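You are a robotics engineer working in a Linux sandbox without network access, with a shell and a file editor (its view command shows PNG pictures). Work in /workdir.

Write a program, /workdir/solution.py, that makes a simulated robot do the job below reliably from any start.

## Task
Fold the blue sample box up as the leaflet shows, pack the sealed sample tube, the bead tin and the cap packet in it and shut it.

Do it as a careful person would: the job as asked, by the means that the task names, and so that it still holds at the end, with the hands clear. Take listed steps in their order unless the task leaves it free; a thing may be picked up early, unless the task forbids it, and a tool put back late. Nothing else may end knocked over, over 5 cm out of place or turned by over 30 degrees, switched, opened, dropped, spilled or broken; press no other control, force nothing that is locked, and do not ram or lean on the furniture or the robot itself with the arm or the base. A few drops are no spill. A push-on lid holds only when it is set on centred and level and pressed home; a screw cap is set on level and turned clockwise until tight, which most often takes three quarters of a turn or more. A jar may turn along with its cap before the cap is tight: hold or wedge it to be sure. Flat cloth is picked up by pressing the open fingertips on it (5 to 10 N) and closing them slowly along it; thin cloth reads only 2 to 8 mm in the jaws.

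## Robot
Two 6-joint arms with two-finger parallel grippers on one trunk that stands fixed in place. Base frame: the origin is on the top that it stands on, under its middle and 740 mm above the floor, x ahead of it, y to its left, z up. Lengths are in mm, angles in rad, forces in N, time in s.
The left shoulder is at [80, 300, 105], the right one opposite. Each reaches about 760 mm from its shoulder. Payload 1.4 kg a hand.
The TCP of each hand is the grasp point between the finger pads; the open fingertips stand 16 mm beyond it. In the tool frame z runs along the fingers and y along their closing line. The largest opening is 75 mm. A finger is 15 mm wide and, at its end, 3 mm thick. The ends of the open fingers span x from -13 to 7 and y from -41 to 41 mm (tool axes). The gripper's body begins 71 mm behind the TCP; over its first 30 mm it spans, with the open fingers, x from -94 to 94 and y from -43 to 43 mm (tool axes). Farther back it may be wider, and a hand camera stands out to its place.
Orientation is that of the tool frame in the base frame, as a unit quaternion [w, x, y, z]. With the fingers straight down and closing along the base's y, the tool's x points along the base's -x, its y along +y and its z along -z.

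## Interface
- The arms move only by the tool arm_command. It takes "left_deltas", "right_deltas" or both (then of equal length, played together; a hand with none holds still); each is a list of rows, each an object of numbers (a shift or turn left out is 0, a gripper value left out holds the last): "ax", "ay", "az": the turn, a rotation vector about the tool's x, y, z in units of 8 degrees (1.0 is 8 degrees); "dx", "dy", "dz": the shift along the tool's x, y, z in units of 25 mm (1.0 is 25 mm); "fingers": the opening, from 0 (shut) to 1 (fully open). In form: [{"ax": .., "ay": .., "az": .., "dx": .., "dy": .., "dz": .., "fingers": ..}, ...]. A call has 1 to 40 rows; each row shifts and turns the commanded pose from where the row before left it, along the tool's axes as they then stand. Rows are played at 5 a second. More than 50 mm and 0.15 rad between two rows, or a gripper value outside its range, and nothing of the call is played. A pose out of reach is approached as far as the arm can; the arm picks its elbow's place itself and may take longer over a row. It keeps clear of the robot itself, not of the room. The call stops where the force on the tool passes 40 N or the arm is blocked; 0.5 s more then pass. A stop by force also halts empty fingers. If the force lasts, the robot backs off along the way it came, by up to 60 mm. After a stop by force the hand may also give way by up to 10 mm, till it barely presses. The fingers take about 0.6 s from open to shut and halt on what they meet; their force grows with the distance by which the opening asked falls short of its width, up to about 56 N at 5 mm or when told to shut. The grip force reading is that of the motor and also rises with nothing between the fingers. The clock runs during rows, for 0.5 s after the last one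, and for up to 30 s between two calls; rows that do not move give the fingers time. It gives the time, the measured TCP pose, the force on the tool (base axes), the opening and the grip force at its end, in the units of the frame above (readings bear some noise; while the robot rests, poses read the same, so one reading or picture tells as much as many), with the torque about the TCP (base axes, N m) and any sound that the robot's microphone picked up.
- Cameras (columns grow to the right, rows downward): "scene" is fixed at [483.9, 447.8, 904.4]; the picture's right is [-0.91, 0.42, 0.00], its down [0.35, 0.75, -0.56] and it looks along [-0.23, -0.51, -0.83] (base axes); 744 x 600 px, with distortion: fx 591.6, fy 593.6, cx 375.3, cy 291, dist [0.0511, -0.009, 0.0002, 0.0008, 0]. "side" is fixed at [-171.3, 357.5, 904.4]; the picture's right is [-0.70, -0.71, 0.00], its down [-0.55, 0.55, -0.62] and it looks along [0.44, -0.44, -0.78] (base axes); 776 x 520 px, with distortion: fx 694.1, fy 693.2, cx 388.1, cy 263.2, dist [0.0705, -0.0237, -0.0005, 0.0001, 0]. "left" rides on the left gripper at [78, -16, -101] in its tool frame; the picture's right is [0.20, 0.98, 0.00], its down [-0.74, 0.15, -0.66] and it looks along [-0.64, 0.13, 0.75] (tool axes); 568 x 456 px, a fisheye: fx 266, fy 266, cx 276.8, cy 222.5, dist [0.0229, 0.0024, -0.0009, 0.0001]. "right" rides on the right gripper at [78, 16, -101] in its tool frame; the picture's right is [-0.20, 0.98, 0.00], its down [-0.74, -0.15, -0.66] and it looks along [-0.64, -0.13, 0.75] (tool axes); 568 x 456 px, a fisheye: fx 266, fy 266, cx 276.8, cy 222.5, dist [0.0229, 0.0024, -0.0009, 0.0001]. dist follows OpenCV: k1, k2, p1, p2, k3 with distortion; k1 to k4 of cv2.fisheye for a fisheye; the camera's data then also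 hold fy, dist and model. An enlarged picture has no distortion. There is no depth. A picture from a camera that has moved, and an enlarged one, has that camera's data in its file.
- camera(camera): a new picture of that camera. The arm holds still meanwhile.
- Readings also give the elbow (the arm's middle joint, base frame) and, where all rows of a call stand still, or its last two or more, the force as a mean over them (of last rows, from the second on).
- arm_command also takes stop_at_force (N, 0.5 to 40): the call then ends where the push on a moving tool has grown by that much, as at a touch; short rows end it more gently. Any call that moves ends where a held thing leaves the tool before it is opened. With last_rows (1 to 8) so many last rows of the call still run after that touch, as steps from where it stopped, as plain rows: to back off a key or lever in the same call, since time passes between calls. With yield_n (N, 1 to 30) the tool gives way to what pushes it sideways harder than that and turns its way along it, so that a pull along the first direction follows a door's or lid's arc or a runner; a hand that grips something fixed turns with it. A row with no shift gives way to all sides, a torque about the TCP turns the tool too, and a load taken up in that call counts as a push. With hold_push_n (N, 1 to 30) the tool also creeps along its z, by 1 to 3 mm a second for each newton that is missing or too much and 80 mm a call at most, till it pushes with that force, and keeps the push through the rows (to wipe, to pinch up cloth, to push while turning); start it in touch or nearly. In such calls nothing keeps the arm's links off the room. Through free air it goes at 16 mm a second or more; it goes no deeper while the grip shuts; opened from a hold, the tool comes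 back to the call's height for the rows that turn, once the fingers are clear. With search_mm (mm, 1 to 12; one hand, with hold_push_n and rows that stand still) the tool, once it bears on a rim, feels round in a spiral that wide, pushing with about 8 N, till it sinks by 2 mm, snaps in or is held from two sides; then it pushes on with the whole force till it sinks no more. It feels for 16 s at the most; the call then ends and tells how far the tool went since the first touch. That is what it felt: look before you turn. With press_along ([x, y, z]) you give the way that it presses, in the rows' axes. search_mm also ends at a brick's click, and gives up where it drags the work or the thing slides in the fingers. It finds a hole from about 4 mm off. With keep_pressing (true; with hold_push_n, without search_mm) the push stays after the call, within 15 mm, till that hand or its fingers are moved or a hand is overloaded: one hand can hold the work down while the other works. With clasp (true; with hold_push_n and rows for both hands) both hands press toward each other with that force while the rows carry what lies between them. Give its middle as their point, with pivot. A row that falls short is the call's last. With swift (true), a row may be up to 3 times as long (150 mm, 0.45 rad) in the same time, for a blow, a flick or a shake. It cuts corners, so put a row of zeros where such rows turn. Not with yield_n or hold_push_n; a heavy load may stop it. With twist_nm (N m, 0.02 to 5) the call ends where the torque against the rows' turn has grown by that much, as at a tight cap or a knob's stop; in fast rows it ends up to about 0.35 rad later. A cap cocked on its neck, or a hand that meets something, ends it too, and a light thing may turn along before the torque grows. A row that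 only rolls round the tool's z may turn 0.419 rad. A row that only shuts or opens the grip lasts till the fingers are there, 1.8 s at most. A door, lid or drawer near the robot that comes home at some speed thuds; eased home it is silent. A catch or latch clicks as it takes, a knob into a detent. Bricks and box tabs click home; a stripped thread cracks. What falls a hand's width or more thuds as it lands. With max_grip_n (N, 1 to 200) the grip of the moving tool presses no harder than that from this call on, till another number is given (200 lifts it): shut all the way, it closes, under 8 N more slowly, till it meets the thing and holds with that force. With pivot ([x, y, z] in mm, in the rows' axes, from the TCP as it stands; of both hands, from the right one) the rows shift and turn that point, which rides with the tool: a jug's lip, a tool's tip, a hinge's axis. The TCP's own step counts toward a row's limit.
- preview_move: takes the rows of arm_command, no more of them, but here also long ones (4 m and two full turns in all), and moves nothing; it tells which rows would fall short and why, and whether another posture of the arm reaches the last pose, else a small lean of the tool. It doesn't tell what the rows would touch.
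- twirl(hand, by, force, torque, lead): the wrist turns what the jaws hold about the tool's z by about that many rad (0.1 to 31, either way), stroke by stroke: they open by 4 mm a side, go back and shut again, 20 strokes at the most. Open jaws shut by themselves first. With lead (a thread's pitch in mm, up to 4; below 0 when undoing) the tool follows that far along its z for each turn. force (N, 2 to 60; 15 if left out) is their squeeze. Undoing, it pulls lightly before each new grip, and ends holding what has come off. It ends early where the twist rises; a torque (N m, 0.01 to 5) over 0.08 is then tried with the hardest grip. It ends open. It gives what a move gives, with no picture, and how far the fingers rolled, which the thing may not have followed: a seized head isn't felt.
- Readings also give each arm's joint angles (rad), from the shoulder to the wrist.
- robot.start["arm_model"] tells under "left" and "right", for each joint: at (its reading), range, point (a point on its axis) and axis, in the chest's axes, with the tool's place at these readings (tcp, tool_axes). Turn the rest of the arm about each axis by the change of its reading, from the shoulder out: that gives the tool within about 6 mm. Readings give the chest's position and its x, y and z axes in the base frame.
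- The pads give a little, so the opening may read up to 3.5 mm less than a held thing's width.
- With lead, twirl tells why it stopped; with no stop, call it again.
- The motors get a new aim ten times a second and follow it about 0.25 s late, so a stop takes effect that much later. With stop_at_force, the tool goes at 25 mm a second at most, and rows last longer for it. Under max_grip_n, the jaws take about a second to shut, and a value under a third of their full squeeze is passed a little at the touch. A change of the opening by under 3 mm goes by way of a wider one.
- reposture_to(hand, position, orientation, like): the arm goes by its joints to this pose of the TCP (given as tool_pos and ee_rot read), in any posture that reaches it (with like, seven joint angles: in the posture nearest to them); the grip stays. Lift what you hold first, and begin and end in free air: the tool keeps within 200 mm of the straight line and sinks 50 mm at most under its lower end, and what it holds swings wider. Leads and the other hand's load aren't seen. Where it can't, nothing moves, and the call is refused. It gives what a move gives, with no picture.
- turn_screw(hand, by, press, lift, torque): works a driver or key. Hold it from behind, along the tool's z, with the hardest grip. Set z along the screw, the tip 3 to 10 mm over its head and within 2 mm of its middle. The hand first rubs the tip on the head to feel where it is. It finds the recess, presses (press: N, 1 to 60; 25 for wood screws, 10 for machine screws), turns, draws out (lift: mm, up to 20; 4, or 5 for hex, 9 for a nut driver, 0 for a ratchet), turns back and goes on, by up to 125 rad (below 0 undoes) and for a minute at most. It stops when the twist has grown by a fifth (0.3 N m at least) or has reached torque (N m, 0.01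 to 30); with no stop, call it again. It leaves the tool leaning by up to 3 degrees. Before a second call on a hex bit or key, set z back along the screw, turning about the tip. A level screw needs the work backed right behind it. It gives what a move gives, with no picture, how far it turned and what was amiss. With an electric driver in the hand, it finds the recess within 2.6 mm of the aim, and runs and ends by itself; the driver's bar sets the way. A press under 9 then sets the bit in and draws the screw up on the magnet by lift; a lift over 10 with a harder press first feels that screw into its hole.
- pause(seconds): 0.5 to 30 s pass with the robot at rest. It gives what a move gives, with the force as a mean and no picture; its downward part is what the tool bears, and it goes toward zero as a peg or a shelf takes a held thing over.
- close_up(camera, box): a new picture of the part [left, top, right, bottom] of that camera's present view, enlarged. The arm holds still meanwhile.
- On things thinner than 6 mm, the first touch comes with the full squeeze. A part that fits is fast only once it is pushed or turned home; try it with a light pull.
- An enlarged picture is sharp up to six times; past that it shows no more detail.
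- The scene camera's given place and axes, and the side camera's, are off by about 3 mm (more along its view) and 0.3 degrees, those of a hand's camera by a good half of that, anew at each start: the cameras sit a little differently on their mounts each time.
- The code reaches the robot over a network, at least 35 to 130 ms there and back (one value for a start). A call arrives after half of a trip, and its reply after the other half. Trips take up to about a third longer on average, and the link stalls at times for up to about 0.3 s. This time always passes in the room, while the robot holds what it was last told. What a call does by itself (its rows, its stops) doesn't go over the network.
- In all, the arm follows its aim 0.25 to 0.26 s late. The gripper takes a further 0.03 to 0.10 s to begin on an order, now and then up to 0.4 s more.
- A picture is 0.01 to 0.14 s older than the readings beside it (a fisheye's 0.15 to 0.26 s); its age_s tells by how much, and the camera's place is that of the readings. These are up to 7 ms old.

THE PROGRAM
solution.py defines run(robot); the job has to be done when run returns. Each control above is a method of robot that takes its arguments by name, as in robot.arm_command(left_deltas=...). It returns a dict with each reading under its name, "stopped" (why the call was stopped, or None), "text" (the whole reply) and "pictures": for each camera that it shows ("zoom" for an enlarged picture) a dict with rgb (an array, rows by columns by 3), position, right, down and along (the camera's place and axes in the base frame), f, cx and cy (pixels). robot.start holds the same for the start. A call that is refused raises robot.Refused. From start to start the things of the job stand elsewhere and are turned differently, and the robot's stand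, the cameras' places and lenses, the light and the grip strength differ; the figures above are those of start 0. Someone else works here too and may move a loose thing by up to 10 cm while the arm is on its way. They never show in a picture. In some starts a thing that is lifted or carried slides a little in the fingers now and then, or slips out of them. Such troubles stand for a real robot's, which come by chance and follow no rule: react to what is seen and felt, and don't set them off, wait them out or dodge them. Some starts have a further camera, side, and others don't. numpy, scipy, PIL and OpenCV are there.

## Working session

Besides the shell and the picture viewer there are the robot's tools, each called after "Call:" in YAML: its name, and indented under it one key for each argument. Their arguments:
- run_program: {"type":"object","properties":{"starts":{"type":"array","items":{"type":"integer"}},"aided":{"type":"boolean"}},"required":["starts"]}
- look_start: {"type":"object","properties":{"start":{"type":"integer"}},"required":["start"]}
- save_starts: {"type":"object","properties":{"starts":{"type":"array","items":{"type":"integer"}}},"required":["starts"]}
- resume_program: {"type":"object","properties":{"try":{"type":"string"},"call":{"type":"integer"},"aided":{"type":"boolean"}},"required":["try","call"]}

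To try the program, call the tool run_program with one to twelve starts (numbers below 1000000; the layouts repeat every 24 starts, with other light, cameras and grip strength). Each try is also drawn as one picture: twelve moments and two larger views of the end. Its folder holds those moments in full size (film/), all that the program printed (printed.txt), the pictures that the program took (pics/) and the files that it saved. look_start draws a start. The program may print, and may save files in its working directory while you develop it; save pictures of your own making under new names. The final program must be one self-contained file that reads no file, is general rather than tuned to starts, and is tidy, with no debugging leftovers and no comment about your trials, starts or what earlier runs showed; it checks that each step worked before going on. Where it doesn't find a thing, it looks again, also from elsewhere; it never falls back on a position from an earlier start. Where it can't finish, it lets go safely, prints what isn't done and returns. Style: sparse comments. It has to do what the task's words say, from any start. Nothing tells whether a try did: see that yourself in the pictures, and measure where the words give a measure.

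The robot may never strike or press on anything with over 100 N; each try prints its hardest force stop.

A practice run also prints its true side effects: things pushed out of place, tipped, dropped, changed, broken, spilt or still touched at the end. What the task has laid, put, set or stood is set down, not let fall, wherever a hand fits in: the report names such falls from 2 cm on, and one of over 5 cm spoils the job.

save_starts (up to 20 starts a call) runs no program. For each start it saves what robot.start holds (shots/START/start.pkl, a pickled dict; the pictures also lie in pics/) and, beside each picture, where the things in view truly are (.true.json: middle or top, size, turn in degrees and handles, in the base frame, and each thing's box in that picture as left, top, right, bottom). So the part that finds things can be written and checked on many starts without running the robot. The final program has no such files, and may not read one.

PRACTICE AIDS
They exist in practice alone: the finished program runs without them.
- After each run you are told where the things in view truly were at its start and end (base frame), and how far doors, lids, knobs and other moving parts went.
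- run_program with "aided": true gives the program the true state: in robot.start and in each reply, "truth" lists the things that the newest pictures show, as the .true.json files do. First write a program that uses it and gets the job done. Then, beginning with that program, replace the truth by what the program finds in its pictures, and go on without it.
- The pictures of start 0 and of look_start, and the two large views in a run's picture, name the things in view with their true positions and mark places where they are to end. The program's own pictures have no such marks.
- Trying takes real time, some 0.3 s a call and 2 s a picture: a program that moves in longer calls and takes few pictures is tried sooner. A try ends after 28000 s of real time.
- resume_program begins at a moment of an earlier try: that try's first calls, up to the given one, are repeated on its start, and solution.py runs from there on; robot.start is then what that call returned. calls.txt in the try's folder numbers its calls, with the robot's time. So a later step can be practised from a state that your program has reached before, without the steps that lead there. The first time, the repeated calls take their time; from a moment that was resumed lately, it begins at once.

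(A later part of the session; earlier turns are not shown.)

```bash
cd /workdir && cat src/d_rig.py src/f_strokes.py
```

```text
# ---------------------------------------------------------------- moving and looking

def tool(pointing, camera_side):
    z = unit(vec(*pointing))
    y = unit(np.cross(z, camera_side))
    return np.stack([np.cross(y, z), y, z], 1)


def between(a, b, t):
    return Pose(a.p + (b.p - a.p) * t, a.R @ exp(log(a.R.T @ b.R) * t), a.opening + (b.opening - a.opening) * t,
                a.load + (b.load - a.load) * t)


class Rig:
    """Moves the fingertips through true poses and keeps the belief up to date."""

    def __init__(self, robot):
        self.robot, self.belief, self.reply = robot, Belief(), robot.start
        self.cameras = {n: robot.start["pictures"][n] for n in ("scene", "side") if n in robot.start["pictures"]}
        self.told = {h: self.read(h) for h in SIGN}
        self.moved, self.adrift, self.heard = set(), set(), ""
        self.barred = {h: [] for h in SIGN}

    def read(self, hand):
        R = from_quat(self.reply[hand + "_ee_rot"])
        return Pose(vec(*self.reply[hand + "_tool_pos"]) + TIP * R[:, 2], R, self.reply[hand + "_opening"])

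    def truly(self, hand, pose):
        return Pose(*self.belief.true_chain(hand, pose.p, pose.R)[2:], pose.opening, pose.load)

    def actual(self, hand):
        return self.truly(hand, self.read(hand))

    def aim(self, hand):
        return self.truly(hand, self.told[hand])

    def force(self, hand):
        return vec(*self.reply[hand + "_force"])

    def ease(self, hand, p, R):
        """As ease, but also shuns the poses where this arm has fallen short."""
        margin = ease(hand, p, R)
        for pose in self.barred[hand]:
            apart = np.linalg.norm(p - pose.p, axis=-1) / 200 + np.linalg.norm(R - pose.R, axis=(-2, -1)) / 4
            margin = np.minimum(margin, apart - 0.12)
        return margin

    def path(self, hand, goals, speed=220.0, start=None):
        """One pose for each row, from the present aim through the goals."""
        poses, last = [], start or self.aim(hand)
        for goal in goals:
            if goal.p[2] > 50 and not goal.load.any() and joints_for(hand, goal.p, goal.R)[1] < 0.06:
                goal = feasible(hand, goal)
            swing = np.linalg.norm(log(last.R.T @ goal.R))
            count = max(1, int(np.ceil(max(np.linalg.norm(goal.p - last.p) * 5 / speed,
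                                           swing / min(0.125, speed / 500),
                                           np.abs(goal.load - last.load)[:3].max() / 8) - 1e-6)))
            poses += [between(last, goal, (k + 1) / count) for k in range(count)]
            last = goal
        return poses

    def row(self, hand, pose):
        told = Pose(*self.belief.reading_for(hand, pose.p, pose.R), pose.opening, pose.load)
        old, new = leaning(hand, self.told[hand]), leaning(hand, told)
        self.told[hand] = told
        shift = old.R.T @ (new.p - TIP * new.R[:, 2] - old.p + TIP * old.R[:, 2]) / 25
        values = [*shift, *np.degrees(log(old.R.T @ new.R)) / 8, np.clip(pose.opening / FULL, 0, 1)]
        return dict(zip(("dx", "dy", "dz", "ax", "ay", "az", "fingers"), map(float, values)))

    def play(self, paths, carrying=False, **options):
        """Plays lists of poses, one for each hand. Card that slips out of the fingers ends it only if it is carried."""
        count = max(map(len, paths.values()))
        for first in range(0, count, 40):
            before = dict(self.told)
            rows = {hand + "_deltas": [self.row(hand, poses[min(k, len(poses) - 1)])
                                       for k in range(first, min(count, first + 40))] for hand, poses in paths.items()}
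            try:
                self.reply = self.robot.arm_command(**rows, **options)
            except self.robot.Refused as refusal:
                self.told = before
                raise Trouble(str(refusal)) from None
            self.moved |= set(paths)
            stop, text = self.reply["stopped"], self.reply["text"]
            self.heard += "".join(re.findall("heard: .*", text))
            if stop or "out of reach" in text:
                holding = {hand: self.aim(hand) for hand in SIGN if hand not in paths and self.told[hand].load.any()}
                self.adrift |= set(SIGN if stop else paths)
                for hand in self.adrift:
                    self.told[hand] = self.read(hand).opened(self.told[hand].opening)
                    if hand + " hand out of reach" in text and "other arm" not in text:
                        self.barred[hand].append(self.actual(hand))
                slip = re.search(r"row (\d+).*left the tool", stop or "")
                if carrying or not slip:
                    raise (Slip if slip else Bump if stop else Trouble)(stop or "a pose was out of reach")
                for hand, pose in holding.items():
                    self.go(hand, pose)
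                done = first + int(slip[1])
                return self.play({hand: self.path(hand, poses[done:] or poses[-1:]) for hand, poses in paths.items()}, **options)
        for hand, poses in paths.items():
            # a stop leaves the arm's own aim unknown till the hand hangs free again
            astray = hand in self.adrift or np.linalg.norm(self.read(hand).p - self.told[hand].p) > 7 and np.linalg.norm(self.force(hand)) < 4
            if astray and poses[-1].p[2] > 55 and not poses[-1].load.any():
                self.told[hand] = self.read(hand).opened(self.told[hand].opening)
                self.adrift.discard(hand)

    def go(self, hand, *goals, speed=220.0, **options):
        return self.play({hand: self.path(hand, goals, speed)}, **options)

    def together(self, goals, speed):
        """Both hands go through their goals in step."""
        paths = {hand: [self.aim(hand)] for hand in goals}
        for stage in zip(*goals.values()):
            count = max(len(self.path(hand, [goal], speed, paths[hand][-1])) for hand, goal in zip(goals, stage))
            for hand, goal in zip(goals, stage):
                paths[hand] += [between(paths[hand][-1], goal, (k + 1) / count) for k in range(count)]
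        return self.play({hand: poses[1:] for hand, poses in paths.items()})

    def crossing(self, hand, goal, height, body, extra=0.0):
        """Poses that go up, over whatever of the box is in the way and down, the wrist turning as its joints allow."""
        ends = [feasible(hand, pose.shifted((max(0, height - pose.p[2]) + extra) * Z)) for pose in (self.aim(hand), goal)]
        first, last = (joints_for(hand, end.p, end.R)[0] for end in ends)
        poses = []
        for t in np.linspace(0, 1, 2 + int(np.abs(last - first).max() / 0.11)):
            p, R = chain(hand, first + (last - first) * t)[2:]
            line = between(*ends, t)
            poses.append(feasible(hand, Pose(vec(p[0], p[1], max(p[2], line.p[2])), R, line.opening)))
        card = card_points(self.belief.frames())[::2]
        points = np.vstack([pose.p + body @ pose.R.T for pose in poses])[:, None]
        lack = np.where(np.linalg.norm(points[..., :2] - card[:, :2], axis=2) < 24, card[:, 2] + 15 - points[..., 2], 0).max()
        return self.crossing(hand, goal, height, body, lack) if lack > 3 and not extra else poses + [goal]

    def travel(self, hand, goal, height=70.0, load=None):
        """Crosses to the goal; a load is given by its corners in the tool's axes."""
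        body = UNDERSIDE if load is None else np.vstack([UNDERSIDE, load])
        return self.go(hand, *self.crossing(hand, goal, height, body), speed=220 if load is None else 150, carrying=load is not None)

    def on_box(self, *poses):
        return [pose.placed(*self.belief.frames()["floor"]) for pose in poses]

    def wait(self, seconds):
        self.reply = self.robot.pause(seconds=float(np.clip(seconds, 0.5, 30)))

    def picture(self, camera, box=None):
        if box is None:
            pic = self.robot.camera(camera=camera)["pictures"][camera]
        else:
            pic = self.robot.close_up(camera=camera, box=[int(v) for v in box])["pictures"]["zoom"]
        for hand in self.moved:
            self.belief.assume((hand, "play"), 0, PLAY)
        self.moved = set()
        return dict(pic, camera=camera, grippers={h: self.read(h) for h in SIGN})

    def close_up(self, camera, points):
        whole = dict(self.cameras[camera], camera=camera)
        uv = project(*self.belief.view(whole), np.asarray(points))
        height, width = whole["rgb"].shape[:2]
        low, high = np.maximum(uv.min(0) - 8, 0), np.minimum(uv.max(0) + 8, [width, height])
        return self.picture(camera, [*low, *high] if (high - low).min() > 20 else None)

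    def box_corners(self, names=NAMES):
        frames = self.belief.frames()
        return np.vstack([SLABS[n].corners @ frames[n][0].T + frames[n][1] for n in names])

    def pictures(self, *cameras):
        corners = self.box_corners()
        corners = np.vstack([corners - 10, corners + 10, corners + 45 * Z])
        return [self.picture(c) if c in SIGN else self.close_up(c, corners)
                for c in cameras if c in SIGN or c in self.cameras]


# ---------------------------------------------------------------- strokes, as poses in the box's frame

INNER, OUTER, MIDDLE = 1, -1, 0
LENGTH = {"side": 42.3, "wing": 34.3, "flap": 32.5, "rim": 46.8, "front": 44.7}
PRESS = 20.0
SIDES = ("side+", "side-")
WINGS = ("wing+", "wing-")


class Crease:
    """A section through a crease: u runs from it into the parent panel, which lies flat, and z up.

    A tilt above zero points the fingers the way of u. The inner finger is the one over the parent.
    """

    def __init__(self, name, at, flip, lean=0):
        _, pivot, axis, _ = PANELS[name]
        self.name, self.along, self.u = name, flip * axis, np.cross(axis, Z)
        self.origin = vec(*pivot, 0) + at * self.along + 186 * Y * name.startswith("wing")
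        self.length, self.lean = LENGTH.get(name.rstrip("+-")), lean

    def pose(self, u, z, tilt, opening, finger=INNER, force=(0, 0)):
        at = self.origin + u * self.u + z * Z
        closing = cosd(tilt) * self.u + sind(tilt) * Z
        R = tool(sind(tilt) * self.u - cosd(tilt) * Z, self.along)
        pose = Pose(at - finger * closing * opening / 2 - 5 * abs(sind(self.lean)) * R[:, 2], R @ turn(Y, self.lean), opening)
        return pose.pushing(force[0] * self.u + force[1] * Z, at)

    def edge(self, angle):
        return vec(-self.length * cosd(angle) - CARD / 2 * sind(angle),
                   CARD / 2 + self.length * sind(angle) - CARD / 2 * cosd(angle))

    def stance(self, rest, overhang=0):
        """Where the inner finger stands so that the open outer one clears the panel's edge."""
        return min(FULL - 6 + self.edge(rest)[0] - overhang, 32 if self.name == "rim" else self.length + 3)

    def tilt(self, pose):
        return np.degrees(np.arcsin(pose.R[:, 2] @ self.u))

    def land(self, u):
        """The fingertips touch before the arm leans on them, so that they stay where they land."""
        return [self.pose(u, z, 2.6, FULL) for z in (14, 4, -1, -1)] + [self.pose(u, CARD, 2.6, FULL, force=(0, 4 - PRESS))]

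    def seat(self, u, rest):
        """The fingers meet the panel's edge, the outer one firmly on the table."""
        return self.pose(u, CARD, 4.2, u - self.edge(rest)[0] - 1, force=(0, 2 - PRESS))

    def lever(self, u, rest, peak):
        """The fingers squeeze the panel's edge toward the parent and lever it up, so that it does not slide on them."""
        poses, depth = [], self.edge(rest)[1] + 0.3
        for angle in np.arange(rest, min(peak, 100), 3):
            du, dz = vec(u, CARD) - self.edge(angle)
            tilt = np.degrees(np.arctan2(dz, du) + np.arcsin(depth / np.hypot(du, dz)))
            pose = self.pose(u, CARD, tilt, du * cosd(tilt) + dz * sind(tilt) - 2, force=(0, tilt / 6 - PRESS))
            if angle + tilt < 46 or not poses:
                poses[:] = [poses[0] + [pose] if poses else [pose]]
            elif len(poses) == 1 or len(poses[-1]) == 3:
                poses.append([pose])
            else:
                poses[-1].append(pose)
            if tilt < -31.5:
                break
        return poses

    def carry(self, u, first, first_tilt, peak):
        """The outer finger pushes the raised panel over and presses it toward the parent."""
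        poses = []
        for angle in np.linspace(first, peak, 2 + int((peak - first) / 6)):
            du, dz = vec(u, CARD) - self.edge(angle)
            tilt = np.degrees(np.arctan2(dz + 0.45 * self.length * sind(angle), du - 0.45 * self.length * cosd(angle)))
            tilt = max(tilt, -33, first_tilt - 0.62 * (angle - first))
            if angle + tilt < 90:
                opening = du * cosd(tilt) + dz * sind(tilt)
            else:
                opening = (u * sind(angle) + CARD / 2 * (1 + cosd(angle))) / sind(angle + tilt)
            more = np.clip((angle - 95) / 45, 0, 1) * vec(6, -8) * (1 if self.name in SIDES else 0.5)
            poses.append(self.pose(u, CARD, tilt, opening - 2, force=more - (0, PRESS - 4)))
        return poses

    def leave(self, u, last):
        """The fingers open no faster than the arm can follow, or the inner one would drag the box."""
        tilt = self.tilt(last)
        openings = np.linspace(last.opening, FULL, 2 + int((FULL - last.opening) / 7))
        return [self.pose(u, CARD, tilt, opening, force=(0, -10)) for opening in openings] + [
            self.pose(u, CARD, tilt * 0.7, FULL, force=(0, -9)), self.pose(u, 4, tilt * 0.6, FULL),
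            self.pose(u, 12, tilt / 2, FULL), self.pose(u, 55, 0, FULL)]


def from_end(end, lean):
    """Axes of a hand that leans in over the front (-1) or back (1) end of the box, its camera outward."""
    return tool((0, -end * sind(lean), -cosd(lean)), end * Y)


def holding_down(y, lean, opening):
    R = from_end(np.sign(y), lean)
    low = vec(0, y, CARD + 6 * sind(lean))
    return [Pose(low - 55 * R[:, 2], R, opening), Pose(low + 10 * Z, R, opening), Pose(low - 3 * Z, R, opening),
            Pose(low, R, opening).pushing(-PRESS * Z)]


def ear_sweep(frames, name, lean, first):
    """One fingertip goes round the ear's crease and pushes the ear before it, low down, where the side gives least."""
    end, side = np.sign(PANELS[name][1][1]), int(name[-1] + "1")
    radius, peak = (36, 165) if end > 0 else (41, 146)
    height, opening = 12.0, 36
    finger = np.array([(x, y, -h) for h in range(0, 45, 2) for x in (6, -5 - h) for y in (0, 2 + 0.21 * h)])
    side_R, side_t = frames[PANELS[name][0]]
    poses = []
    for angle in np.linspace(first, peak, 2 + int((peak - first) / 9)):
        roll = turn(Y, side * np.interp(angle, (40, 100), (14, 0)))
        R, outward = roll @ from_end(end, lean), side * roll[:, 0]
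        points = finger * (1, np.sign(R[:, 1] @ outward), 1) @ R.T
        F = side_R @ turn(PANELS[name][2], angle)
        inward, along = F[:, 2], end * F[:, 1]
        touch = side_R @ vec(side * (80 + height), end * 65.7, CARD / 2) + side_t + radius * along
        touch = vec(touch[0] - side * np.interp(angle, (0, 25, 55, 100), (0, 11, 9, 0)), touch[1], height)
        depth = np.where(points[:, 2] < 41 - height, points @ inward, -99)
        weights = np.exp((depth - depth.max()) / 2.5)
        tip = touch - (depth.max() + CARD / 2) * inward - weights @ (points @ along) / weights.sum() * along
        tip = vec(tip[0], tip[1] if angle > 15 else end * (68 + radius), height)
        poses.append(Pose(tip - outward * opening / 2, R, opening))
    return poses


def front_curl(crease, rest):
    """A fingertip gets under the front panels, stands them up, lays the inner wall on the ears and draws it back down.

    That creases the rim alone, and so deeply that it later lies flat on the ears.
    """
    first, up = max(0, rest - 16), []
    for a in np.linspace(first, 90, 2 + int((90 - first) / 8)):
        radius = np.interp(a, (0, 35), (80, 59))
        up.append(crease.pose(-radius * cosd(a), 3.5 + radius * sind(a), np.interp(a, (0, 45, 90), (53, 38, 33)), 45, OUTER,
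                              3 * (a > first) * vec(sind(a), cosd(a))))
    start = [up[0].shifted(-(20 if first < 10 else 40) * crease.u + lift * Z) for lift in (45, 0)]
    up += [crease.pose(u, z, 33, 45, OUTER, force)
           for u, z, force in ((8, 61, (6, -2)), (15, 59, (3, -6)), (19, 54, (0, -9)), (20, 48, (-3, -11)), (20, 48, (-3, -11)))]
    down = []
    for front, rim in ((80, 92), (70, 96), (60, 99), (50, 103), (40, 109), (30, 116), (20, 124), (12, 132)):
        slope = front + rim
        at = 43.2 * vec(-cosd(front), sind(front)) + 21 * vec(-cosd(slope), sind(slope)) + (-sind(slope), 1.5 - cosd(slope))
        down.append(crease.pose(*at, 33, 45, OUTER, (np.interp(front, (12, 55), (3, -5)), np.interp(front, (30, 60), (-7, -10)))))
    away = [crease.pose(u, z, 33, 45, OUTER) for u, z in ((-38, 30), (-55, 36), (-70, 50), (-80, 90))]
    return start, up, down, away


def front_roll(crease, rest):
    """The outer finger gets under the front wall and raises it; the inner one rolls the rest over the ears and home."""
    up = []
    for angle in np.linspace(rest - 10, 92, 2 + int((102 - rest) / 6)):
        slope = max(angle, 55)
        u, z = crease.edge(angle) + 14 * vec(cosd(slope), -sind(slope))
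        up.append(crease.pose(u, max(z, 3), 35, FULL, OUTER, 4.5 * (angle > rest) * vec(sind(slope), cosd(slope))))
    start = [up[0].shifted(-32 * crease.u + lift * Z) for lift in (50, 0)]
    over = [crease.pose(-CARD / 2, z, tilt, opening, OUTER, (5, 0))
            for z, tilt, opening in ((29, 42, FULL), (27, 50, FULL), (26, 50, 62), (26, 46, 54), (27, 36, 49))]
    # the tabs drag on the floor at the last, and jam unless the finger's face pushes the wall's very end
    for u, z, tilt, down in ((37, 46, 25, 5), (37, 40, 20, 6), (36, 34, 14, 7), (35, 28, 9, 6), (33, 22, 5, 4), (31, 16, 2, 2),
                             (30, 10, 0, 0), (29, 6, 0, 0), (25, 5.5, 0, 0), (21, 5.5, 0, 0), (17, 5.5, 0, 0), (12, 5.5, 0, 0)):
        over += [crease.pose(u, z, tilt, (u + CARD / 2) / cosd(tilt), INNER, (3, -down))] * (1 + (z > 20))
    return start, up, over, crease.pose(3.35, 8, 0, 0, MIDDLE)


def along_lid(*angles, last):
    """A point on the back wall, the lid or the flap, in the back crease's section; and the way that its panel faces in."""
    slopes = np.cumsum(angles)
    lengths = vec(*(43, 128)[:len(angles) - 1], last)
    return vec(-lengths @ cosd(slopes), CARD / 2 + lengths @ sind(slopes)), vec(sind(slopes[-1]), cosd(slopes[-1]))


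def back_lift(crease, flap):
    """The fingers tip the lid up by its flap, then go in under it and push the back wall upright."""
    def held(angle):
        return crease.pose(*along_lid(0.8 * angle, 0.3 * angle, flap, last=12)[0], 90 - flap - angle, 0, MIDDLE)

    def beside(pose):
        return [pose.opened(30), pose.shifted(-45 * pose.R[:, 2]).opened(30)]

    tip = beside(held(0))[::-1] + [held(a) for a in (0, 0, 0, 0, 14, 28, 40) + (44,) * 12 + (24,)] + beside(held(24))
    push = [crease.pose(u, z, 50, 0, MIDDLE, (force, 0)) for u, z, force in (
        (-215, 90, 0), (-215, 40, 0), (-195, 9, 0), (-140, 10, 0), (-122, 36, 0), (-95, 42, 1), (-55, 26, 1), (-30, 21, 2),
        (-19, 28, 3), (-10, 33, 4), (-2, 34, 7), (-2, 34, 7))]
    return tip, push, [crease.pose(u, z, 50, 0, MIDDLE) for u, z in ((-25, 26), (-80, 30), (-130, 60))]


def lid_strokes(back, front, wall, lid):
    """Speeds, and pairs of poses for the hand behind the box and the hand before it.

    The first pushes the lid over and then holds it, one finger backing the wall. The second steadies the box,
    bends the flap in with its upper finger while the lower one rides on the front wall, and presses the lid down.
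    """
    def push(wall, lid, gap, force):
        at, inward = along_lid(wall, lid, last=52)
        return back.pose(*at - (gap + CARD / 2) * inward, 52, 58, INNER, force * inward)

    def hold(lid, force=0):
        return back.pose(-CARD / 2, 34, np.interp(lid, (45, 70, 90), (54, 31, 13)), 58, OUTER, (force, -2.5))

    def before(gap, z, opening, *force):
        return front.pose(-CARD / 2 - gap, z, 68, opening, OUTER, force or (0, 0))

    def above(z, force=0):
        return front.pose(22, z, 40, 0, MIDDLE, (0, -force))

    start = push(wall - 10, lid, 15, 0)
    over = [push(wall, lid, 0, 0), push((wall + 90) / 2, lid + 4, 0, 1.5), push(90, max(lid + 8, 26), 0, 3),
            push(90, max(lid + 8, 45), 0, 3), hold(max(lid + 8, 55), 4), hold(69, 4)]
    clear = hold(70).shifted(-4 * back.u)
    return [
        (120, [(start.shifted(-70 * back.u), before(35, 55, 0)), (start, before(12, 35, 0))]),
        (60, [(pose, before(0, 35, 0, force, 0)) for pose, force in zip(over, (0, 1.5, 3, 3, 4, 4))] + [(hold(69), before(1, 35, 0))]),
        (120, [(hold(69), before(*at)) for at in ((45, 35, 0), (45, 68, 36), (8, 68, 36))]),
        (30, [(hold(69), before(8, 50, 36)), (hold(71, 1), before(8, 34, 36, 0, -2)), *[(hold(71, 13), before(0, 33, 36, 13, 0))] * 2,
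              (hold(80, 11), before(0, 17, 36, 11, -6)), (hold(83), before(2, 17, 36))]),
        (120, [(hold(83), pose) for pose in (before(25, 25, 36), before(25, 85, 0), above(80))]),
        (40, [(hold(82), above(62)), (hold(82), above(48, 2)), *[(hold(80, 5), above(45, 1.5))] * 10, (clear, above(45, 1.5))]),
        (100, [(clear.shifted(-36 * back.u + 40 * Z), pose) for pose in (above(45, 1.5), above(55), above(115))])]
```

```bash
cd /workdir && cat src/h_pack.py src/z_run.py src/e_site.py src/e_things.py
```

```text
# ---------------------------------------------------------------- packing and shutting

BOARD = 8.0


class Job(Folder):
    """Packs the folded box and shuts it."""

    def __init__(self, robot):
        super().__init__(robot)
        self.last_seen = {}

    def support(self, view, at):
        """The height of what a thing at this place lies on."""
        R, t = self.belief.frames()["floor"]
        if (np.abs((at - t) @ R)[:2] < (81, 69)).all():
            return CARD
        around = greenness(seen_from_above(*view, table_grid(*[(c - 42, c + 42) for c in at[:2]], BOARD, 3)))
        return BOARD * (around.mean() > 0.25)

    def sight(self, name, pic, around, span):
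        """Notes where the thing lies if the picture shows it."""
        view = self.belief.view(pic)
        _, at, _ = find_thing(name, view, around, span)
        score, at, yaw = find_thing(name, view, vec(*at[:2], self.support(view, at)), 12)
        if found := score > THINGS[name].sure * (1 if span > 50 else 0.8):
            self.lying[name], self.last_seen[name] = (turn(Z, yaw), at), at
        return found

    def locate(self, name):
        """Looks where the thing was last seen, then over whatever is green, then all over the table."""
        places = [self.last_seen[name]] if name in self.last_seen else []
        places += [vec(*p, BOARD) for p in self.site.green[:2]] + [vec(*self.belief["place"][:2], CARD)]
        for at in places + [vec(x, y, 0) for y in (0, 180, -180, 360, -360) for x in (330, 170)]:
            try:
                pic = self.rig.picture(self.overlook(at))
            except Trouble:
                continue
            for other in THINGS.keys() - self.lying.keys() - {name}:
                self.sight(other, pic, at, 120)
            if self.sight(name, pic, at, 130):
                return
        raise Trouble(f"the {name} is not to be seen")

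    def inside(self, name):
        R, t = self.lying[name]
        floor, middle = self.belief.frames()["floor"]
        corners = (THINGS[name].body.corners @ R.T + t - middle) @ floor
        return (np.abs(corners[:, :2] - (0, 5)) < (73, 59)).all()

    def berth(self, name):
        """The place in the box that is nearest to the thing's own and free of what is packed."""
        thing, (floor, middle) = THINGS[name], self.belief.frames()["floor"]
        half = vec(58, 13) if name == "sample tube" else vec(24, 24)
        places = table_grid((half[0] - 66, 67 - half[0]), (half[1] - 52, 57 - half[1]), CARD - 1.5, 2).reshape(-1, 3)
        outline = table_grid((-1, 1.1), (-1, 1.1), 8, 0.2).reshape(-1, 3) * (*half, 1)
        points = (places[:, None] + outline).reshape(-1, 3) @ floor.T + middle
        gaps = [THINGS[n].body.distance((points - t) @ R).reshape(len(places), -1).min(1) for n, (R, t) in self.lying.items() if n != name]
        merits = 4 * np.min([*gaps, np.full(len(places), 6)], axis=0) - np.linalg.norm(places[:, :2] - thing.berth, axis=1) / 3
        return places[merits.argmax()]

    def ways(self, name):
        """Ways to take the thing up and set it into the box: merit, hand, grip in the thing's frame, and its berth."""
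        place = self.berth(name)
        for angle, width in THINGS[name].widths.items():
            for lean in (0, 18, -18, 32):
                grip = Pose(vec(0, 0, 2.5 + 6 * abs(sind(lean))), turn(Z, angle) @ DOWN @ turn(Y, lean), width)
                take = grip.placed(*self.lying[name])
                free = self.room(take.opened(min(FULL, width + 28)), name)
                for facing in (0, 180) if name == "sample tube" else (90, 270):
                    berth = turn(Z, facing - angle), place
                    put = self.rig.on_box(grip.placed(*berth))[0]
                    room = min(free, self.room(put.opened(width + 10), name), 5)
                    for hand in SIGN:
                        margin = min(self.rig.ease(hand, pose.p + lift * Z, pose.R) for pose in (take, put) for lift in (0, 65))
                        merit = min(margin, 0.25) + 4 * min(margin - 0.05, 0) + room / 25 - abs(lean) / 300 - width / 500
                        yield merit, hand, grip, berth

    def transfer(self, name):
        rig, (_, hand, grip, berth) = self.rig, max(self.ways(name), key=lambda way: way[0])
        self.park(self.other(hand))
        R, at = self.lying.pop(name)
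        rig.travel(hand, grip.placed(R, at + 50 * Z).opened(FULL), 60)
        if not self.sight(name, rig.picture(hand), at, 25) or np.linalg.norm(self.lying[name][1] - at) > 18:
            return
        seen, at = self.lying.pop(name)
        # a thing that looks the same both ways round keeps the turn that the grip was chosen for
        take = grip.placed(seen if np.trace(R.T @ seen) > 1 else turn(Z, 180) @ seen, at)
        wide, shut = take.opened(min(FULL, grip.opening + 28)), take.opened(0)
        rig.go(hand, wide.shifted(32 * Z), wide, wide, speed=80)
        rig.go(hand, *[shut] * 6, max_grip_n=14)
        body = (THINGS[name].body.corners - grip.p) @ grip.R
        try:
            self.check_hold(hand, grip)
            rig.go(hand, shut.shifted(20 * Z), speed=60, carrying=True)
            self.set_down(hand, name, grip, berth, body)
        except Slip:
            pass
        except Trouble:
            rig.travel(hand, shut.shifted(50 * Z), 64, body)
            rig.go(hand, shut, speed=60)
            self.last_seen[name] = at
        loose = rig.aim(hand).opened(grip.opening + 10)
        rig.go(hand, loose, loose, loose, loose.shifted(max(0, 72 - loose.p[2]) * Z), speed=100, max_grip_n=200)
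        rig.go(hand, rig.aim(hand).opened(FULL))
        pic = rig.picture(hand)
        for other in [*filter(self.inside, self.lying), name]:
            self.sight(other, pic, self.last_seen[other], 25)

    def check_hold(self, hand, grip):
        if not -6 < self.rig.read(hand).opening - grip.opening < 5:
            raise Slip("nothing is in the fingers")

    def set_down(self, hand, name, grip, berth, body):
        rig, put = self.rig, grip.placed(*berth).opened(0)
        try:
            rig.travel(hand, rig.on_box(put.shifted(60 * Z))[0], 64, body)
        finally:
            self.last_seen[name] = vec(*rig.actual(hand).p[:2], CARD)
        self.look((hand, "scene"))
        self.check_hold(hand, grip)
        self.move(hand, [put.shifted(50 * Z), put.shifted(8 * Z)], speed=100, carrying=True)
        self.move(hand, [put, put], speed=40, carrying=True)

    def pack_one(self, name):
        for _ in range(8):
            if name not in self.lying:
                self.locate(name)
            if self.inside(name):
                return
            self.transfer(name)
        raise Trouble(f"the {name} does not stay in the box")

    def shutting_station(self):
        angles, plans = (self.belief["back"], self.belief["lid"]), {}
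        for creases in product(*[[Crease(name, 0, flip, lean) for lean in (0, 20, -20) for flip in (1, -1)] for name in ("back", "front")]):
            pairs = [pair for _, stroke in lid_strokes(*creases, *angles)[:4] for pair in (stroke[0], stroke[-1])]
            plans[creases] = dict(zip((self.near, self.far), zip(*pairs)))
        return lid_strokes(*self.station(plans, squared=True), *angles)

    def pack(self):
        if not self.lying:
            self.shutting_station()
        for name in THINGS:
            self.pack_one(name)

    def shut(self):
        hands = self.near, self.far
        for _ in range(4):
            if self.belief["back"] + self.belief["lid"] > 173:
                return
            strokes = self.shutting_station()
            for hand, pose in zip(hands, strokes[0][1][0]):
                self.travel(hand, pose, 90)
            self.look(hands)
            self.doubt = {"back": (36, 88, 90), "lid": (20, 92, 92)}
            self.belief.assume("flap", 65, 8)
            for speed, pairs in strokes:
                self.rig.together({hand: self.rig.on_box(*poses) for hand, poses in zip(hands, zip(*pairs))}, speed)
            self.rig.wait(2)
            self.look((*hands, "scene", "side"))
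        raise Trouble("the lid does not stay shut")


def run(robot):
    job = Job(robot)
    steps = {"finding the blank": job.survey, "raising the sides": job.raise_sides, "turning the ears in": job.turn_ears,
             "bending the rim": job.curl_front, "locking the front wall": job.roll_front, "raising the wings": job.raise_wings,
             "raising the flap": job.raise_flap, "raising the back wall": job.raise_back, "packing": job.pack,
             "shutting the lid": job.shut}
    for done, step in enumerate(steps.values()):
        try:
            job.persist(step)
        except Trouble as trouble:
            print(f"Stopped because {trouble}. Not done: {', '.join(list(steps)[done:])}.")
            break
    job.stand_clear()


# ---------------------------------------------------------------- where to put the box

class Site:
    """The room on the table: the green board and cloth are in the way, and so is what lies far ahead."""
    CORNER, STEP = vec(-300, -700), 4.0

    def __init__(self, views, farthest):
        grid = table_grid((self.CORNER[0], 700), (self.CORNER[1], 700), 10, self.STEP)
        green = np.zeros(grid.shape[:2], np.uint8)
        for pic, eye, axes in views:
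            steep = np.linalg.norm(grid[..., :2] - eye[:2], axis=-1) < 1.8 * eye[2]
            green |= cv2.morphologyEx((greenness(seen_from_above(pic, eye, axes, grid)) & steep).astype(np.uint8),
                                      cv2.MORPH_OPEN, np.ones((3, 3), np.uint8))
        green = cv2.morphologyEx(green, cv2.MORPH_CLOSE, np.ones((11, 11), np.uint8))
        self.clearance = self.STEP * (cv2.distanceTransform(1 - green, cv2.DIST_L2, 5) - cv2.distanceTransform(green, cv2.DIST_L2, 5))
        self.farthest = max(400.0, farthest)
        _, _, stats, middles = cv2.connectedComponentsWithStats(green)
        patches = self.CORNER + self.STEP * middles[1:][stats[1:, cv2.CC_STAT_AREA] > 300]
        self.green = sorted(patches, key=lambda p: np.linalg.norm(p - (240, 0)))

    def laid_out(self, places, points):
        """Where points of the box's frame come to lie for each of its places, and how far from anything green."""
        c, s = cosd(places[:, 2:]), sind(places[:, 2:])
        x = places[:, :1] + c * points[:, 0] - s * points[:, 1]
        y = places[:, 1:2] + s * points[:, 0] + c * points[:, 1]
        cell = [(y - self.CORNER[1]) / self.STEP, (x - self.CORNER[0]) / self.STEP]
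        return x, y, map_coordinates(self.clearance, cell, order=1, mode="nearest")

    def trespass(self, places, poses):
        """For each place, by how many millimetres the low parts of the hands come too near to anything green."""
        points = np.vstack([gripper_points(pose)[::7] for pose in poses])
        return np.maximum(16 - self.laid_out(places, points[points[:, 2] < 38])[2], 0).max(1, initial=0)

    def crowding(self, places, folds):
        """For each place, by how many millimetres the box comes too near to something."""
        outline = card_points(panel_frames((0, 0, 0), folds))[::5]
        x, y, room = self.laid_out(places, outline)
        posts = np.min([np.hypot(x - post[0], y - post[1]) for post in (*FOOT.values(), (0, 0))], axis=0)
        return (np.maximum(20 - room, 0).max(1) + np.where(outline[:, 2] > 6, np.maximum(70 - posts, 0), 0).max(1)
                + 0.15 * np.maximum(x - self.farthest, 0).max(1) + 0.15 * np.maximum(np.abs(y) - 440, 0).max(1))

    def routes(self, start, goal, folds):
        """Ways from one place to another, each with how crowded it is."""
        swing = wrap(goal[2] - start[2])
        share = np.linspace(0, 1, 13)[:, None]
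        for turned in [swing] + [swing - 360 * np.sign(swing)] * int(abs(swing) > 140):
            line = start + share * vec(*(goal - start)[:2], turned)
            for bulge in [vec(x, y, 0) for x in (0, -35, 35) for y in (0, -35, 35)]:
                route = line + np.sin(np.pi * share) * bulge
                yield route, self.crowding(route, folds).mean() + np.abs(bulge).sum() / 100


# ---------------------------------------------------------------- the things to pack

def disc(radius, z):
    return np.array([(radius * cosd(a), radius * sind(a), z) for a in range(0, 360, 15)])


def barrel(start, end, radius=13.0):
    return np.array([(x, radius * cosd(a), 13 + radius * sind(a)) for x in (start, end) for a in range(0, 360, 30)])


class Thing(NamedTuple):
    """Its body, the height at which it is matched, its patches of colour, its widths by the jaws' turn,
    its place in the box, and the score from which a match is trusted."""
    body: Solid
    level: float
    patches: dict
    turns: range
    widths: dict
    berth: tuple
    sure: float


PACKET = block((-25, 25), (-20, 20), (0, 20))
THINGS = {
    "sample tube": Thing(Solid(barrel(-58.5, 58.5)), 13,
                         {"red": [barrel(47, 58.5, 12)], "pale": [barrel(-23, 7)], "dark": [barrel(-58, -25), barrel(9, 45)]},
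                         range(0, 360, 10), {0: 26, 180: 26}, (0, 31), 0.44),
    "bead tin": Thing(Solid(np.vstack([disc(23, 0), disc(23, 20)])), 20, {}, range(1),
                      dict.fromkeys(range(0, 360, 30), 46), (-31, -21), 0.62),
    "cap packet": Thing(PACKET, 20, {"red": [PACKET.corners]}, range(0, 180, 10),
                        {0: 40, 180: 40, 90: 50, 270: 50}, (33, -21), 0.62),
}


def colours(rgb):
    r, g, b = np.moveaxis(rgb.astype(np.float32), -1, 0)
    low, high = rgb.min(-1).astype(np.float32), rgb.max(-1).astype(np.float32)
    light = np.median(low[high > 0]) if high.any() else 0
    grey = ~greenness(rgb) & (high - low < 0.3 * high + 8) & (high > 0)
    tint = (b - r) / (b + r + 20)
    return {"red": r - g > 2 * np.abs(g - b) + 0.12 * r + 8, "blue": (tint > 0.07) & (b > 1.06 * g), "tint": 7 * tint.clip(0, 0.6),
            "pale": (low > 1.3 * light) & ~greenness(rgb), "dark": grey & (low < 1.6 * light) & (g < r + 5)}


def balance(on, off):
    return (on / on.sum() - off / max(off.sum(), 1)).astype(np.float32)


def tin_stencils(step):
    """A blue label inside a metal rim, which is less blue all the way round."""
    x, y, _ = np.moveaxis(table_grid((-24, 24.1), (-24, 24.1), 0, step), -1, 0)
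    radius, sector = np.hypot(x, y), np.degrees(np.arctan2(y, x)) % 360 // 60
    label, rim = np.abs(radius - 16.5) < 2.5, np.abs(radius - 22) < 1.3
    return [("blue", balance(radius < 19, radius < 0))] + [("tint", balance(label & (sector == k), rim & (sector == k))) for k in range(6)]


def stencils(name, yaw, eye, step):
    """For each of the thing's colours, what it should cover and what it should leave free, as seen from the eye."""
    thing, half = THINGS[name], int(80 / step if name == "sample tube" else 56 / step)
    found = []
    for colour, patches in thing.patches.items():
        mask = np.zeros((2 * half + 1, 2 * half + 1), np.uint8)
        for patch in patches:
            p = patch @ turn(Z, yaw).T
            flat = (eye + (p - eye) * (eye[2] - thing.level) / (eye[2] - p[:, 2:]))[:, :2] / step + half
            cv2.fillConvexPoly(mask, cv2.convexHull(np.round(flat * 16).astype(np.int32)), 1, shift=4)
        away = cv2.distanceTransform(1 - mask, cv2.DIST_L2, 3) * step
        found.append((colour, balance(mask > 0, (away > 0) & (away < 7))))
    return found


def match_thing(name, view, around, span, step, turns):
    """The best match within the span around a place on what the thing lies on: score from 0 to 1, place and turn."""
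    best, maps = (-1,), None
    for yaw in turns:
        patterns = stencils(name, yaw, view[1] - around, step) or tin_stencils(step)
        edge = len(patterns[0][1]) // 2
        if maps is None:
            grid = table_grid(*[c + vec(-1, 1) * (span + edge * step) for c in around[:2]], around[2] + THINGS[name].level, step)
            maps = colours(seen_from_above(*view, grid))
        parts = np.array([cv2.matchTemplate(maps[colour].astype(np.float32), stencil, cv2.TM_CCORR) for colour, stencil in patterns])
        sure = parts.clip(0, 1)
        _, score, _, at = cv2.minMaxLoc(np.sqrt(sure.mean(0) * sure.min(0)) + parts.min(0).clip(0) / 20)
        best = max(best, (score, *grid[at[1] + edge, at[0] + edge, :2], yaw))
    return best[0], vec(*best[1:3], around[2]), best[3]


def find_thing(name, view, around, span):
    if name == "bead tin":
        return match_thing(name, view, around, span, 1.0, [0])
    _, at, yaw = match_thing(name, view, around, span, 2.0, THINGS[name].turns)
    return match_thing(name, view, at, 12, 1.0, np.arange(yaw - 10, yaw + 11, 2))
```

```bash
cd /workdir && cat src/a_kin.py src/b_box.py
```

```text
"""Folds the blue sample box, packs the tube, the tin and the packet, and shuts it."""
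import re
from contextlib import suppress
from itertools import product
from typing import NamedTuple

import cv2
import numpy as np
from scipy.ndimage import map_coordinates
from scipy.spatial import ConvexHull
from scipy.spatial.transform import Rotation

X, Y, Z = np.eye(3)
DOWN = np.diag([-1.0, 1.0, -1.0])


class Trouble(Exception):
    """A step that could not be done."""


class Bump(Trouble):
    """A move was stopped by the force on the hand."""


class Slip(Trouble):
    """What was carried has left the fingers."""


def vec(*v):
    return np.array(v, float)


def unit(v):
    return v / np.linalg.norm(v, axis=-1, keepdims=True)


def exp(w):
    return cv2.Rodrigues(np.asarray(w, float))[0]


def log(R):
    return Rotation.from_matrix(R).as_rotvec()


def turn(axis, degrees):
    return exp(axis * np.radians(degrees))


def from_quat(q):
    return Rotation.from_quat([q[1], q[2], q[3], q[0]]).as_matrix()


def wrap(degrees):
    return (degrees + 180) % 360 - 180


def sind(a):
    return np.sin(np.radians(a))


def cosd(a):
    return np.cos(np.radians(a))


# ---------------------------------------------------------------- the arms

SIGN = {"left": 1, "right": -1}
FOOT = {hand: vec(60, 300 * s, 105) for hand, s in SIGN.items()}
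KEEP_OUT = [(vec(73, 0, -109), 93), (vec(-31, 0, -75), 131), (vec(-28, 0, -251), 91)]
UPPER, FORE, BEND, WRIST = 264.0, 252.23, 0.2402, 74.0
WRIST_TO_TIP = vec(44.0, 0, 182.3)
TIP = 16.0
JOINT_LOW = vec(-2.583, -1.536, 0.035, -1.536, -1.536, -2.059)
JOINT_HIGH = vec(2.583, 2.059, 3.054, 1.536, 1.536, 2.059)
SAG = vec(0, 0.08, 0.05, 0.65, 0.5, 0)
GIVE = (1 / vec(220, 240, 240, 19, 16, 9) + np.radians(SAG)) / 1000
FULL = 75.0


class Pose(NamedTuple):
    """Place and axes of the fingertips, their opening, and the force and moment that they exert."""
    p: np.ndarray
    R: np.ndarray
    opening: float
    load: np.ndarray = np.zeros(6)

    def shifted(self, by):
        return self._replace(p=self.p + by)

    def opened(self, opening):
        return self._replace(opening=opening)

    def placed(self, R, t):
        return Pose(R @ self.p + t, R @ self.R, self.opening, np.r_[R @ self.load[:3], R @ self.load[3:]])

    def pushing(self, force, at=None):
        return self._replace(load=np.r_[force, np.cross((self.p if at is None else at) - self.p, force)])


def chain(hand, q):
    """Joint points, joint axes, and the place and axes of the fingertips."""
    yaw = exp(Z * q[0])
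    pitch = q[1:4].sum()
    points = [FOOT[hand], FOOT[hand] + 20 * yaw[:, 0]]
    for length, a in ((UPPER, q[1]), (FORE, q[1] + q[2] - BEND), (WRIST, pitch)):
        points.append(points[-1] + length * (yaw @ vec(np.sin(a), 0, np.cos(a))))
    wrist = yaw @ exp(Y * pitch)
    R = wrist @ exp(X * q[4]) @ exp(Z * q[5])
    axes = [Z, yaw[:, 1], yaw[:, 1], yaw[:, 1], wrist[:, 0], R[:, 2]]
    return np.array(points + points[-1:]), np.array(axes), points[-1] + R @ WRIST_TO_TIP, R


def joints_for(hand, p, R):
    """Joint angles for fingertip poses, and how far they are inside their limits."""
    w = p - R @ WRIST_TO_TIP - FOOT[hand]
    yaw = np.arctan2(w[..., 1], w[..., 0])
    c, s = np.cos(yaw)[..., None], np.sin(yaw)[..., None]
    ahead, across = c * R[..., 0, :] + s * R[..., 1, :], c * R[..., 1, :] - s * R[..., 0, :]
    pitch = np.arctan2(ahead[..., 2], R[..., 2, 2]) % (2 * np.pi)
    x, z = np.hypot(w[..., 0], w[..., 1]) - 20 - WRIST * np.sin(pitch), w[..., 2] - WRIST * np.cos(pitch)
    stretch = (x * x + z * z - UPPER ** 2 - FORE ** 2) / (2 * UPPER * FORE)
    elbow = np.arccos(np.clip(stretch, -1, 1))
    lift = np.arctan2(x, z) - np.arctan2(FORE * np.sin(elbow), UPPER + FORE * np.cos(elbow))
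    q = np.stack([yaw, lift, elbow + BEND, pitch - lift - elbow - BEND,
                  -np.arcsin(np.clip(across[..., 2], -1, 1)), np.arctan2(across[..., 0], across[..., 1])], -1)
    return q, np.minimum(np.minimum(q - JOINT_LOW, JOINT_HIGH - q).min(-1), 2 * (1 - stretch))


def ease(hand, p, R):
    """How comfortably fingertip poses are reached: inside the joints' limits, clear of the arm's foot and the mast."""
    q, margin = joints_for(hand, p, R)
    margin = np.minimum(margin, 1.35 + SIGN[hand] * q[..., 0])
    for middle, radius in KEEP_OUT:
        at = p + R @ middle
        x, y, z = np.moveaxis(at - FOOT[hand], -1, 0)
        nearest = np.minimum(np.sqrt(x * x + y * y + np.maximum(z, 0) ** 2) - 20, np.hypot(at[..., 0], at[..., 1]) - 25)
        margin = np.minimum(margin, (nearest - radius) / 200)
    return margin


def feasible(hand, pose):
    """The same place without a load, the axes turned as far as the joints' limits demand."""
    R = pose.R
    for _ in range(4):
        R = chain(hand, np.clip(joints_for(hand, pose.p, R)[0], JOINT_LOW + 0.08, JOINT_HIGH - 0.08))[3]
    return Pose(pose.p, R, pose.opening)


def leaning(hand, pose):
    """The pose to command so that the soft joints exert the pose's load."""
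    if not pose.load.any():
        return pose
    q = joints_for(hand, pose.p, pose.R)[0]
    points, axes, tip, _ = chain(hand, q)
    torque = (axes * (np.cross(tip - points, pose.load[:3]) + pose.load[3:])).sum(1)
    return Pose(*chain(hand, q + torque * GIVE)[2:], pose.opening)


def weight_torques(hand, q):
    points, axes, _, R = chain(hand, q)
    masses = ((1.47, points[1:3].mean(0), 2), (0.98, points[2:4].mean(0), 3),
              (0.87, points[4], 5), (0.6, points[4] + R @ vec(10, 0, 70), 6))
    torque = np.zeros(6)
    for kg, at, count in masses:
        d, a = at - points[:count], axes[:count]
        torque[:count] += 0.00981 * kg * (d[:, 0] * a[:, 1] - d[:, 1] * a[:, 0])
    return torque


class Solid:
    """A convex body, given by its corners."""

    def __init__(self, corners):
        hull = ConvexHull(corners)
        self.corners = np.asarray(corners, float)[hull.vertices]
        self.planes = np.unique(hull.equations.round(5), axis=0)

    def hides(self, eye, points, margin=0.0):
        a = self.planes[:, :3] @ eye + self.planes[:, 3] - margin
        b = points @ self.planes[:, :3].T + self.planes[:, 3] - margin
        t = a / np.where(np.abs(a - b) < 1e-9, 1e-9, a - b)
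        enter = np.where((a > 0) & (b <= 0), t, 0).max(1)
        leave = np.where((a <= 0) & (b > 0), t, 1).min(1)
        return (enter < leave) & ~((a > 0) & (b > 0)).any(1)

    def distance(self, points):
        return (points @ self.planes[:, :3].T + self.planes[:, 3]).max(1)


def block(x, y, z):
    return Solid([(a, b, c) for a in x for b in y for c in z])


def finger_slab(side, *levels):
    return Solid([(x, side * y, z) for z, back, thick in levels for x in (back, 6) for y in (0, thick)])


FINGER = {s: [finger_slab(s, (0, -5, 2), (-26, -30, 7.5)), finger_slab(s, (-26, -30, 7.5), (-50, -55, 19)),
              finger_slab(s, (-50, -55, 19), (-66, -94, 27), (-80, -94, 27))] for s in (1, -1)}
PALM = [block((-94, 6), (-47, 47), (-103, -80)), block((-94, -14), (-30, 30), (-210, -103))]
LENS = {h: block((62, 94), (-16 * s - 16, -16 * s + 16), (-133, -101)) for h, s in SIGN.items()}
UNDERSIDE = np.array([(x, y, max(x, -66)) for x in (0, -30, -60, -94) for y in (-40, 0, 40)] + [(78, 0, -101)], float)


def gripper_points(pose):
    """Points on the fingers, the palm and the camera."""
    points = [(x, s * (pose.opening / 2 + y), -h) for s in (1, -1) for h in range(0, 67, 6)
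              for x in np.linspace(-5 - h, 6, 2 + h // 9) for y in (0, np.interp(h, (0, 26, 50, 66), (2, 7.5, 19, 27)))]
    points += [(x, y, -h) for x in (-94, -60, -25, 6) for y in (-47, 0, 47) for h in (80, 103)]
    return np.array(points + [(94, -32, -101), (94, 32, -101)]) @ pose.R.T + pose.p


def gripper_parts(hand, p, R, opening):
    parts = [(solid, p + R[:, 1] * s * opening / 2, R) for s in (1, -1) for solid in FINGER[s]]
    return parts + [(solid, p, R) for solid in PALM + [LENS[hand]]]


# ---------------------------------------------------------------- the box
# Box frame: origin under the middle of the floor panel, y toward the lid. Panels are drawn flat.

CARD = 3.1


def mirrored(half):
    return half + [(-x, y) for x, y in half[::-1]]


def panel_table():
    table = {
        "floor": (None, None, None, mirrored([(81.5, 69), (81.5, -69)])),
        "front": ("floor", (0, -69), -X, mirrored([(81.5, -69), (82.3, -75), (82.3, -112.2)])),
        "rim": ("front", (0, -112.2), -X, mirrored([(78, -112.2), (78, -118.9)])),
        "inner": ("rim", (0, -118.9), -X, mirrored([(78, -118.9), (75, -159), (62, -159), (60, -162),
                                                     (29.5, -162), (27.5, -159)])),
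        "back": ("floor", (0, 69), X, mirrored([(81, 112), (81, 69)])),
        "lid": ("back", (0, 112), X, mirrored([(77, 240), (77, 112)])),
        "flap": ("lid", (0, 240), X, mirrored([(60, 272.5), (71, 240)])),
    }
    for s, tag in ((1, "+"), (-1, "-")):
        for name, parent, pivot, axis, outline in (
                ("side", "floor", (81.5, 0), -Y * s, [(81.5, 65.7), (123.8, 65.7), (123.8, -65.7), (81.5, -65.7)]),
                ("fore", "side" + tag, (0, -65.7), -X,
                 [(84, -65.7), (122, -65.7), (122, -101), (112, -121), (84, -121)]),
                ("hind", "side" + tag, (0, 65.7), X, [(84, 115.2), (112, 115.2), (122, 96), (122, 65.7), (84, 65.7)]),
                ("wing", "lid", (77, 0), -Y * s, [(77, 231.5), (111.3, 218), (111.3, 155), (103, 139.5),
                                                  (95, 127.5), (88, 120.5), (83, 118), (77, 117)])):
            table[name + tag] = (parent, (s * pivot[0], pivot[1]), axis, [(s * x, y) for x, y in outline[::s]])
    return table


PANELS = panel_table()
NAMES = list(PANELS)
HINGES = NAMES[1:]
SLABS = {n: Solid([(x, y, z) for x, y in PANELS[n][3] for z in (0, CARD)]) for n in NAMES}
OUTLINES = {n: np.vstack([np.linspace((*a, 0), (*b, 0), 4, endpoint=False) for a, b in zip(p[3], p[3][1:] + p[3][:1])])
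            for n, p in PANELS.items()}
SLOTS = [[(x - 18, -64.7), (x + 18, -64.7), (x + 18, -60), (x - 18, -60)] for x in (-44.5, 44.5)]


def carried_by(name):
    return [] if name == "floor" else carried_by(PANELS[name][0]) + [name]


CARRIES = np.array([[h in carried_by(n) for h in HINGES] for n in NAMES])


def moved_by(hinges):
    return CARRIES[:, [HINGES.index(name) for name in hinges]].any(1)


def cut_edges(step=3.5):
    """Points along the card's cut edges: panel number, flat place and outward direction."""
    found = []
    outlines = [(n, PANELS[n][3], 1) for n in NAMES] + [("floor", slot[::-1], -1) for slot in SLOTS]
    for name, outline, way in outlines:
        for a, b in zip(outline, outline[1:] + outline[:1]):
            a, b = vec(*a, CARD / 2), vec(*b, CARD / 2)
            length = np.linalg.norm(b - a)
            if length < 7:
                continue
            out = way * np.cross(Z, (b - a) / length)
            for t in np.linspace(2.5, length - 2.5, max(2, int(length / step))):
                p = a + (b - a) * t / length
                if all(SLABS[n].distance((p + 0.8 * out)[None])[0] > 0 for n in NAMES if n != name):
                    found.append((NAMES.index(name), p, out))
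    return tuple(np.array(column) for column in zip(*found))


EDGE_PANEL, EDGE_POINT, EDGE_OUT = cut_edges()


def panel_frames(place, angles):
    """For each panel the rotation and shift that take its flat drawing to the room."""
    frames = {"floor": (turn(Z, place[2]), vec(place[0], place[1], 0))}
    for name, angle in zip(HINGES, angles):
        parent, pivot, axis, _ = PANELS[name]
        R, t = frames[parent]
        pivot, F = vec(*pivot, CARD / 2), turn(axis, angle)
        frames[name] = R @ F, t + R @ (pivot - F @ pivot)
    return frames


def card_points(frames):
    R, t = (np.array(column)[EDGE_PANEL] for column in zip(*(frames[n] for n in NAMES)))
    return np.einsum("nij,nj->ni", R, EDGE_POINT) + t


# ---------------------------------------------------------------- cameras

def project(pic, eye, axes, points):
    x, y, z = np.moveaxis((points - eye) @ axes, -1, 0)
    if pic.get("model") == "fisheye":
        r = np.hypot(x, y) + 1e-9
        t = np.arctan2(r, z)
        d = t * (1 + sum(k * t ** (2 * i + 2) for i, k in enumerate(pic["dist"]))) / r
        u, v = d * x, d * y
    else:
        z = np.maximum(z, 1.0)
        u, v = x / z, y / z
        if pic.get("model") == "radial":
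            k1, k2, p1, p2, k3 = pic["dist"]
            r2 = np.minimum(u * u + v * v, 1.5)
            g = 1 + k1 * r2 + k2 * r2 ** 2 + k3 * r2 ** 3
            u, v = u * g + 2 * p1 * u * v + p2 * (r2 + 2 * u * u), v * g + p1 * (r2 + 2 * v * v) + 2 * p2 * u * v
    return np.stack([pic["f"] * u + pic["cx"], pic.get("fy", pic["f"]) * v + pic["cy"]], -1)


def given_pose(pic):
    U, _, V = np.linalg.svd(np.stack([pic["right"], pic["down"], pic["along"]], 1))
    return np.asarray(pic["position"], float), U @ V


def blueness(rgb):
    im = rgb.astype(np.float32)
    return im[..., 2] - im[..., 0]


def sample(image, uv, outside=np.nan):
    return map_coordinates(image, [uv[..., 1], uv[..., 0]], order=1, cval=outside)


def table_grid(x, y, z, step):
    gx, gy = np.meshgrid(np.arange(*x, step), np.arange(*y, step))
    return np.stack([gx, gy, np.full(gx.shape, float(z))], -1)


def seen_from_above(pic, eye, axes, grid):
    uv = project(pic, eye, axes, grid).astype(np.float32)
    return cv2.remap(pic["rgb"], uv[..., 0], uv[..., 1], cv2.INTER_LINEAR)


def card_and_wood(rgb):
    r, g, b = np.moveaxis(rgb.astype(np.float32), -1, 0)
    tint = (b - r) / (b + r + 20)
    return (tint > 0.14) & (b > 1.08 * g), (tint < -0.08) & (r > g)


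def greenness(rgb):
    r, g, b = np.moveaxis(rgb.astype(np.float32), -1, 0)
    return (g > 1.12 * r + 3) & (g > 1.04 * b + 2)


def find_box(views, folds, around, span, turns):
    """The place near a given one where the box's outline best covers what is blue, in views of (picture, eye, axes)."""
    step, half = 4.0, 80
    grid = table_grid(*[c + vec(-1, 1) * (span + half * step) for c in around[:2]], CARD, step)
    fields = [card - 1.5 * wood for card, wood in (card_and_wood(seen_from_above(*view, grid)) for view in views)]
    best = (-np.inf,)
    for yaw in turns:
        frames, total = panel_frames((*around[:2], yaw), folds), 0
        for (_, eye, _), field in zip(views, fields):
            shape = np.zeros((2 * half + 1, 2 * half + 1), np.float32)
            for name, (R, t) in frames.items():
                p = OUTLINES[name] @ R.T + t
                shadow = (eye + (p - eye) * (eye[2] - CARD) / np.maximum(eye[2] - p[:, 2:], 40))[:, :2]
                cv2.fillPoly(shape, [np.round(((shadow - around[:2]) / step + half) * 16).astype(np.int32)], 1, shift=4)
            total = total + cv2.matchTemplate(np.float32(field), shape / shape.sum(), cv2.TM_CCORR)
        _, score, _, at = cv2.minMaxLoc(total)
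        best = max(best, (score, *grid[at[1] + half, at[0] + half, :2], yaw))
    return vec(*best[1:])
```

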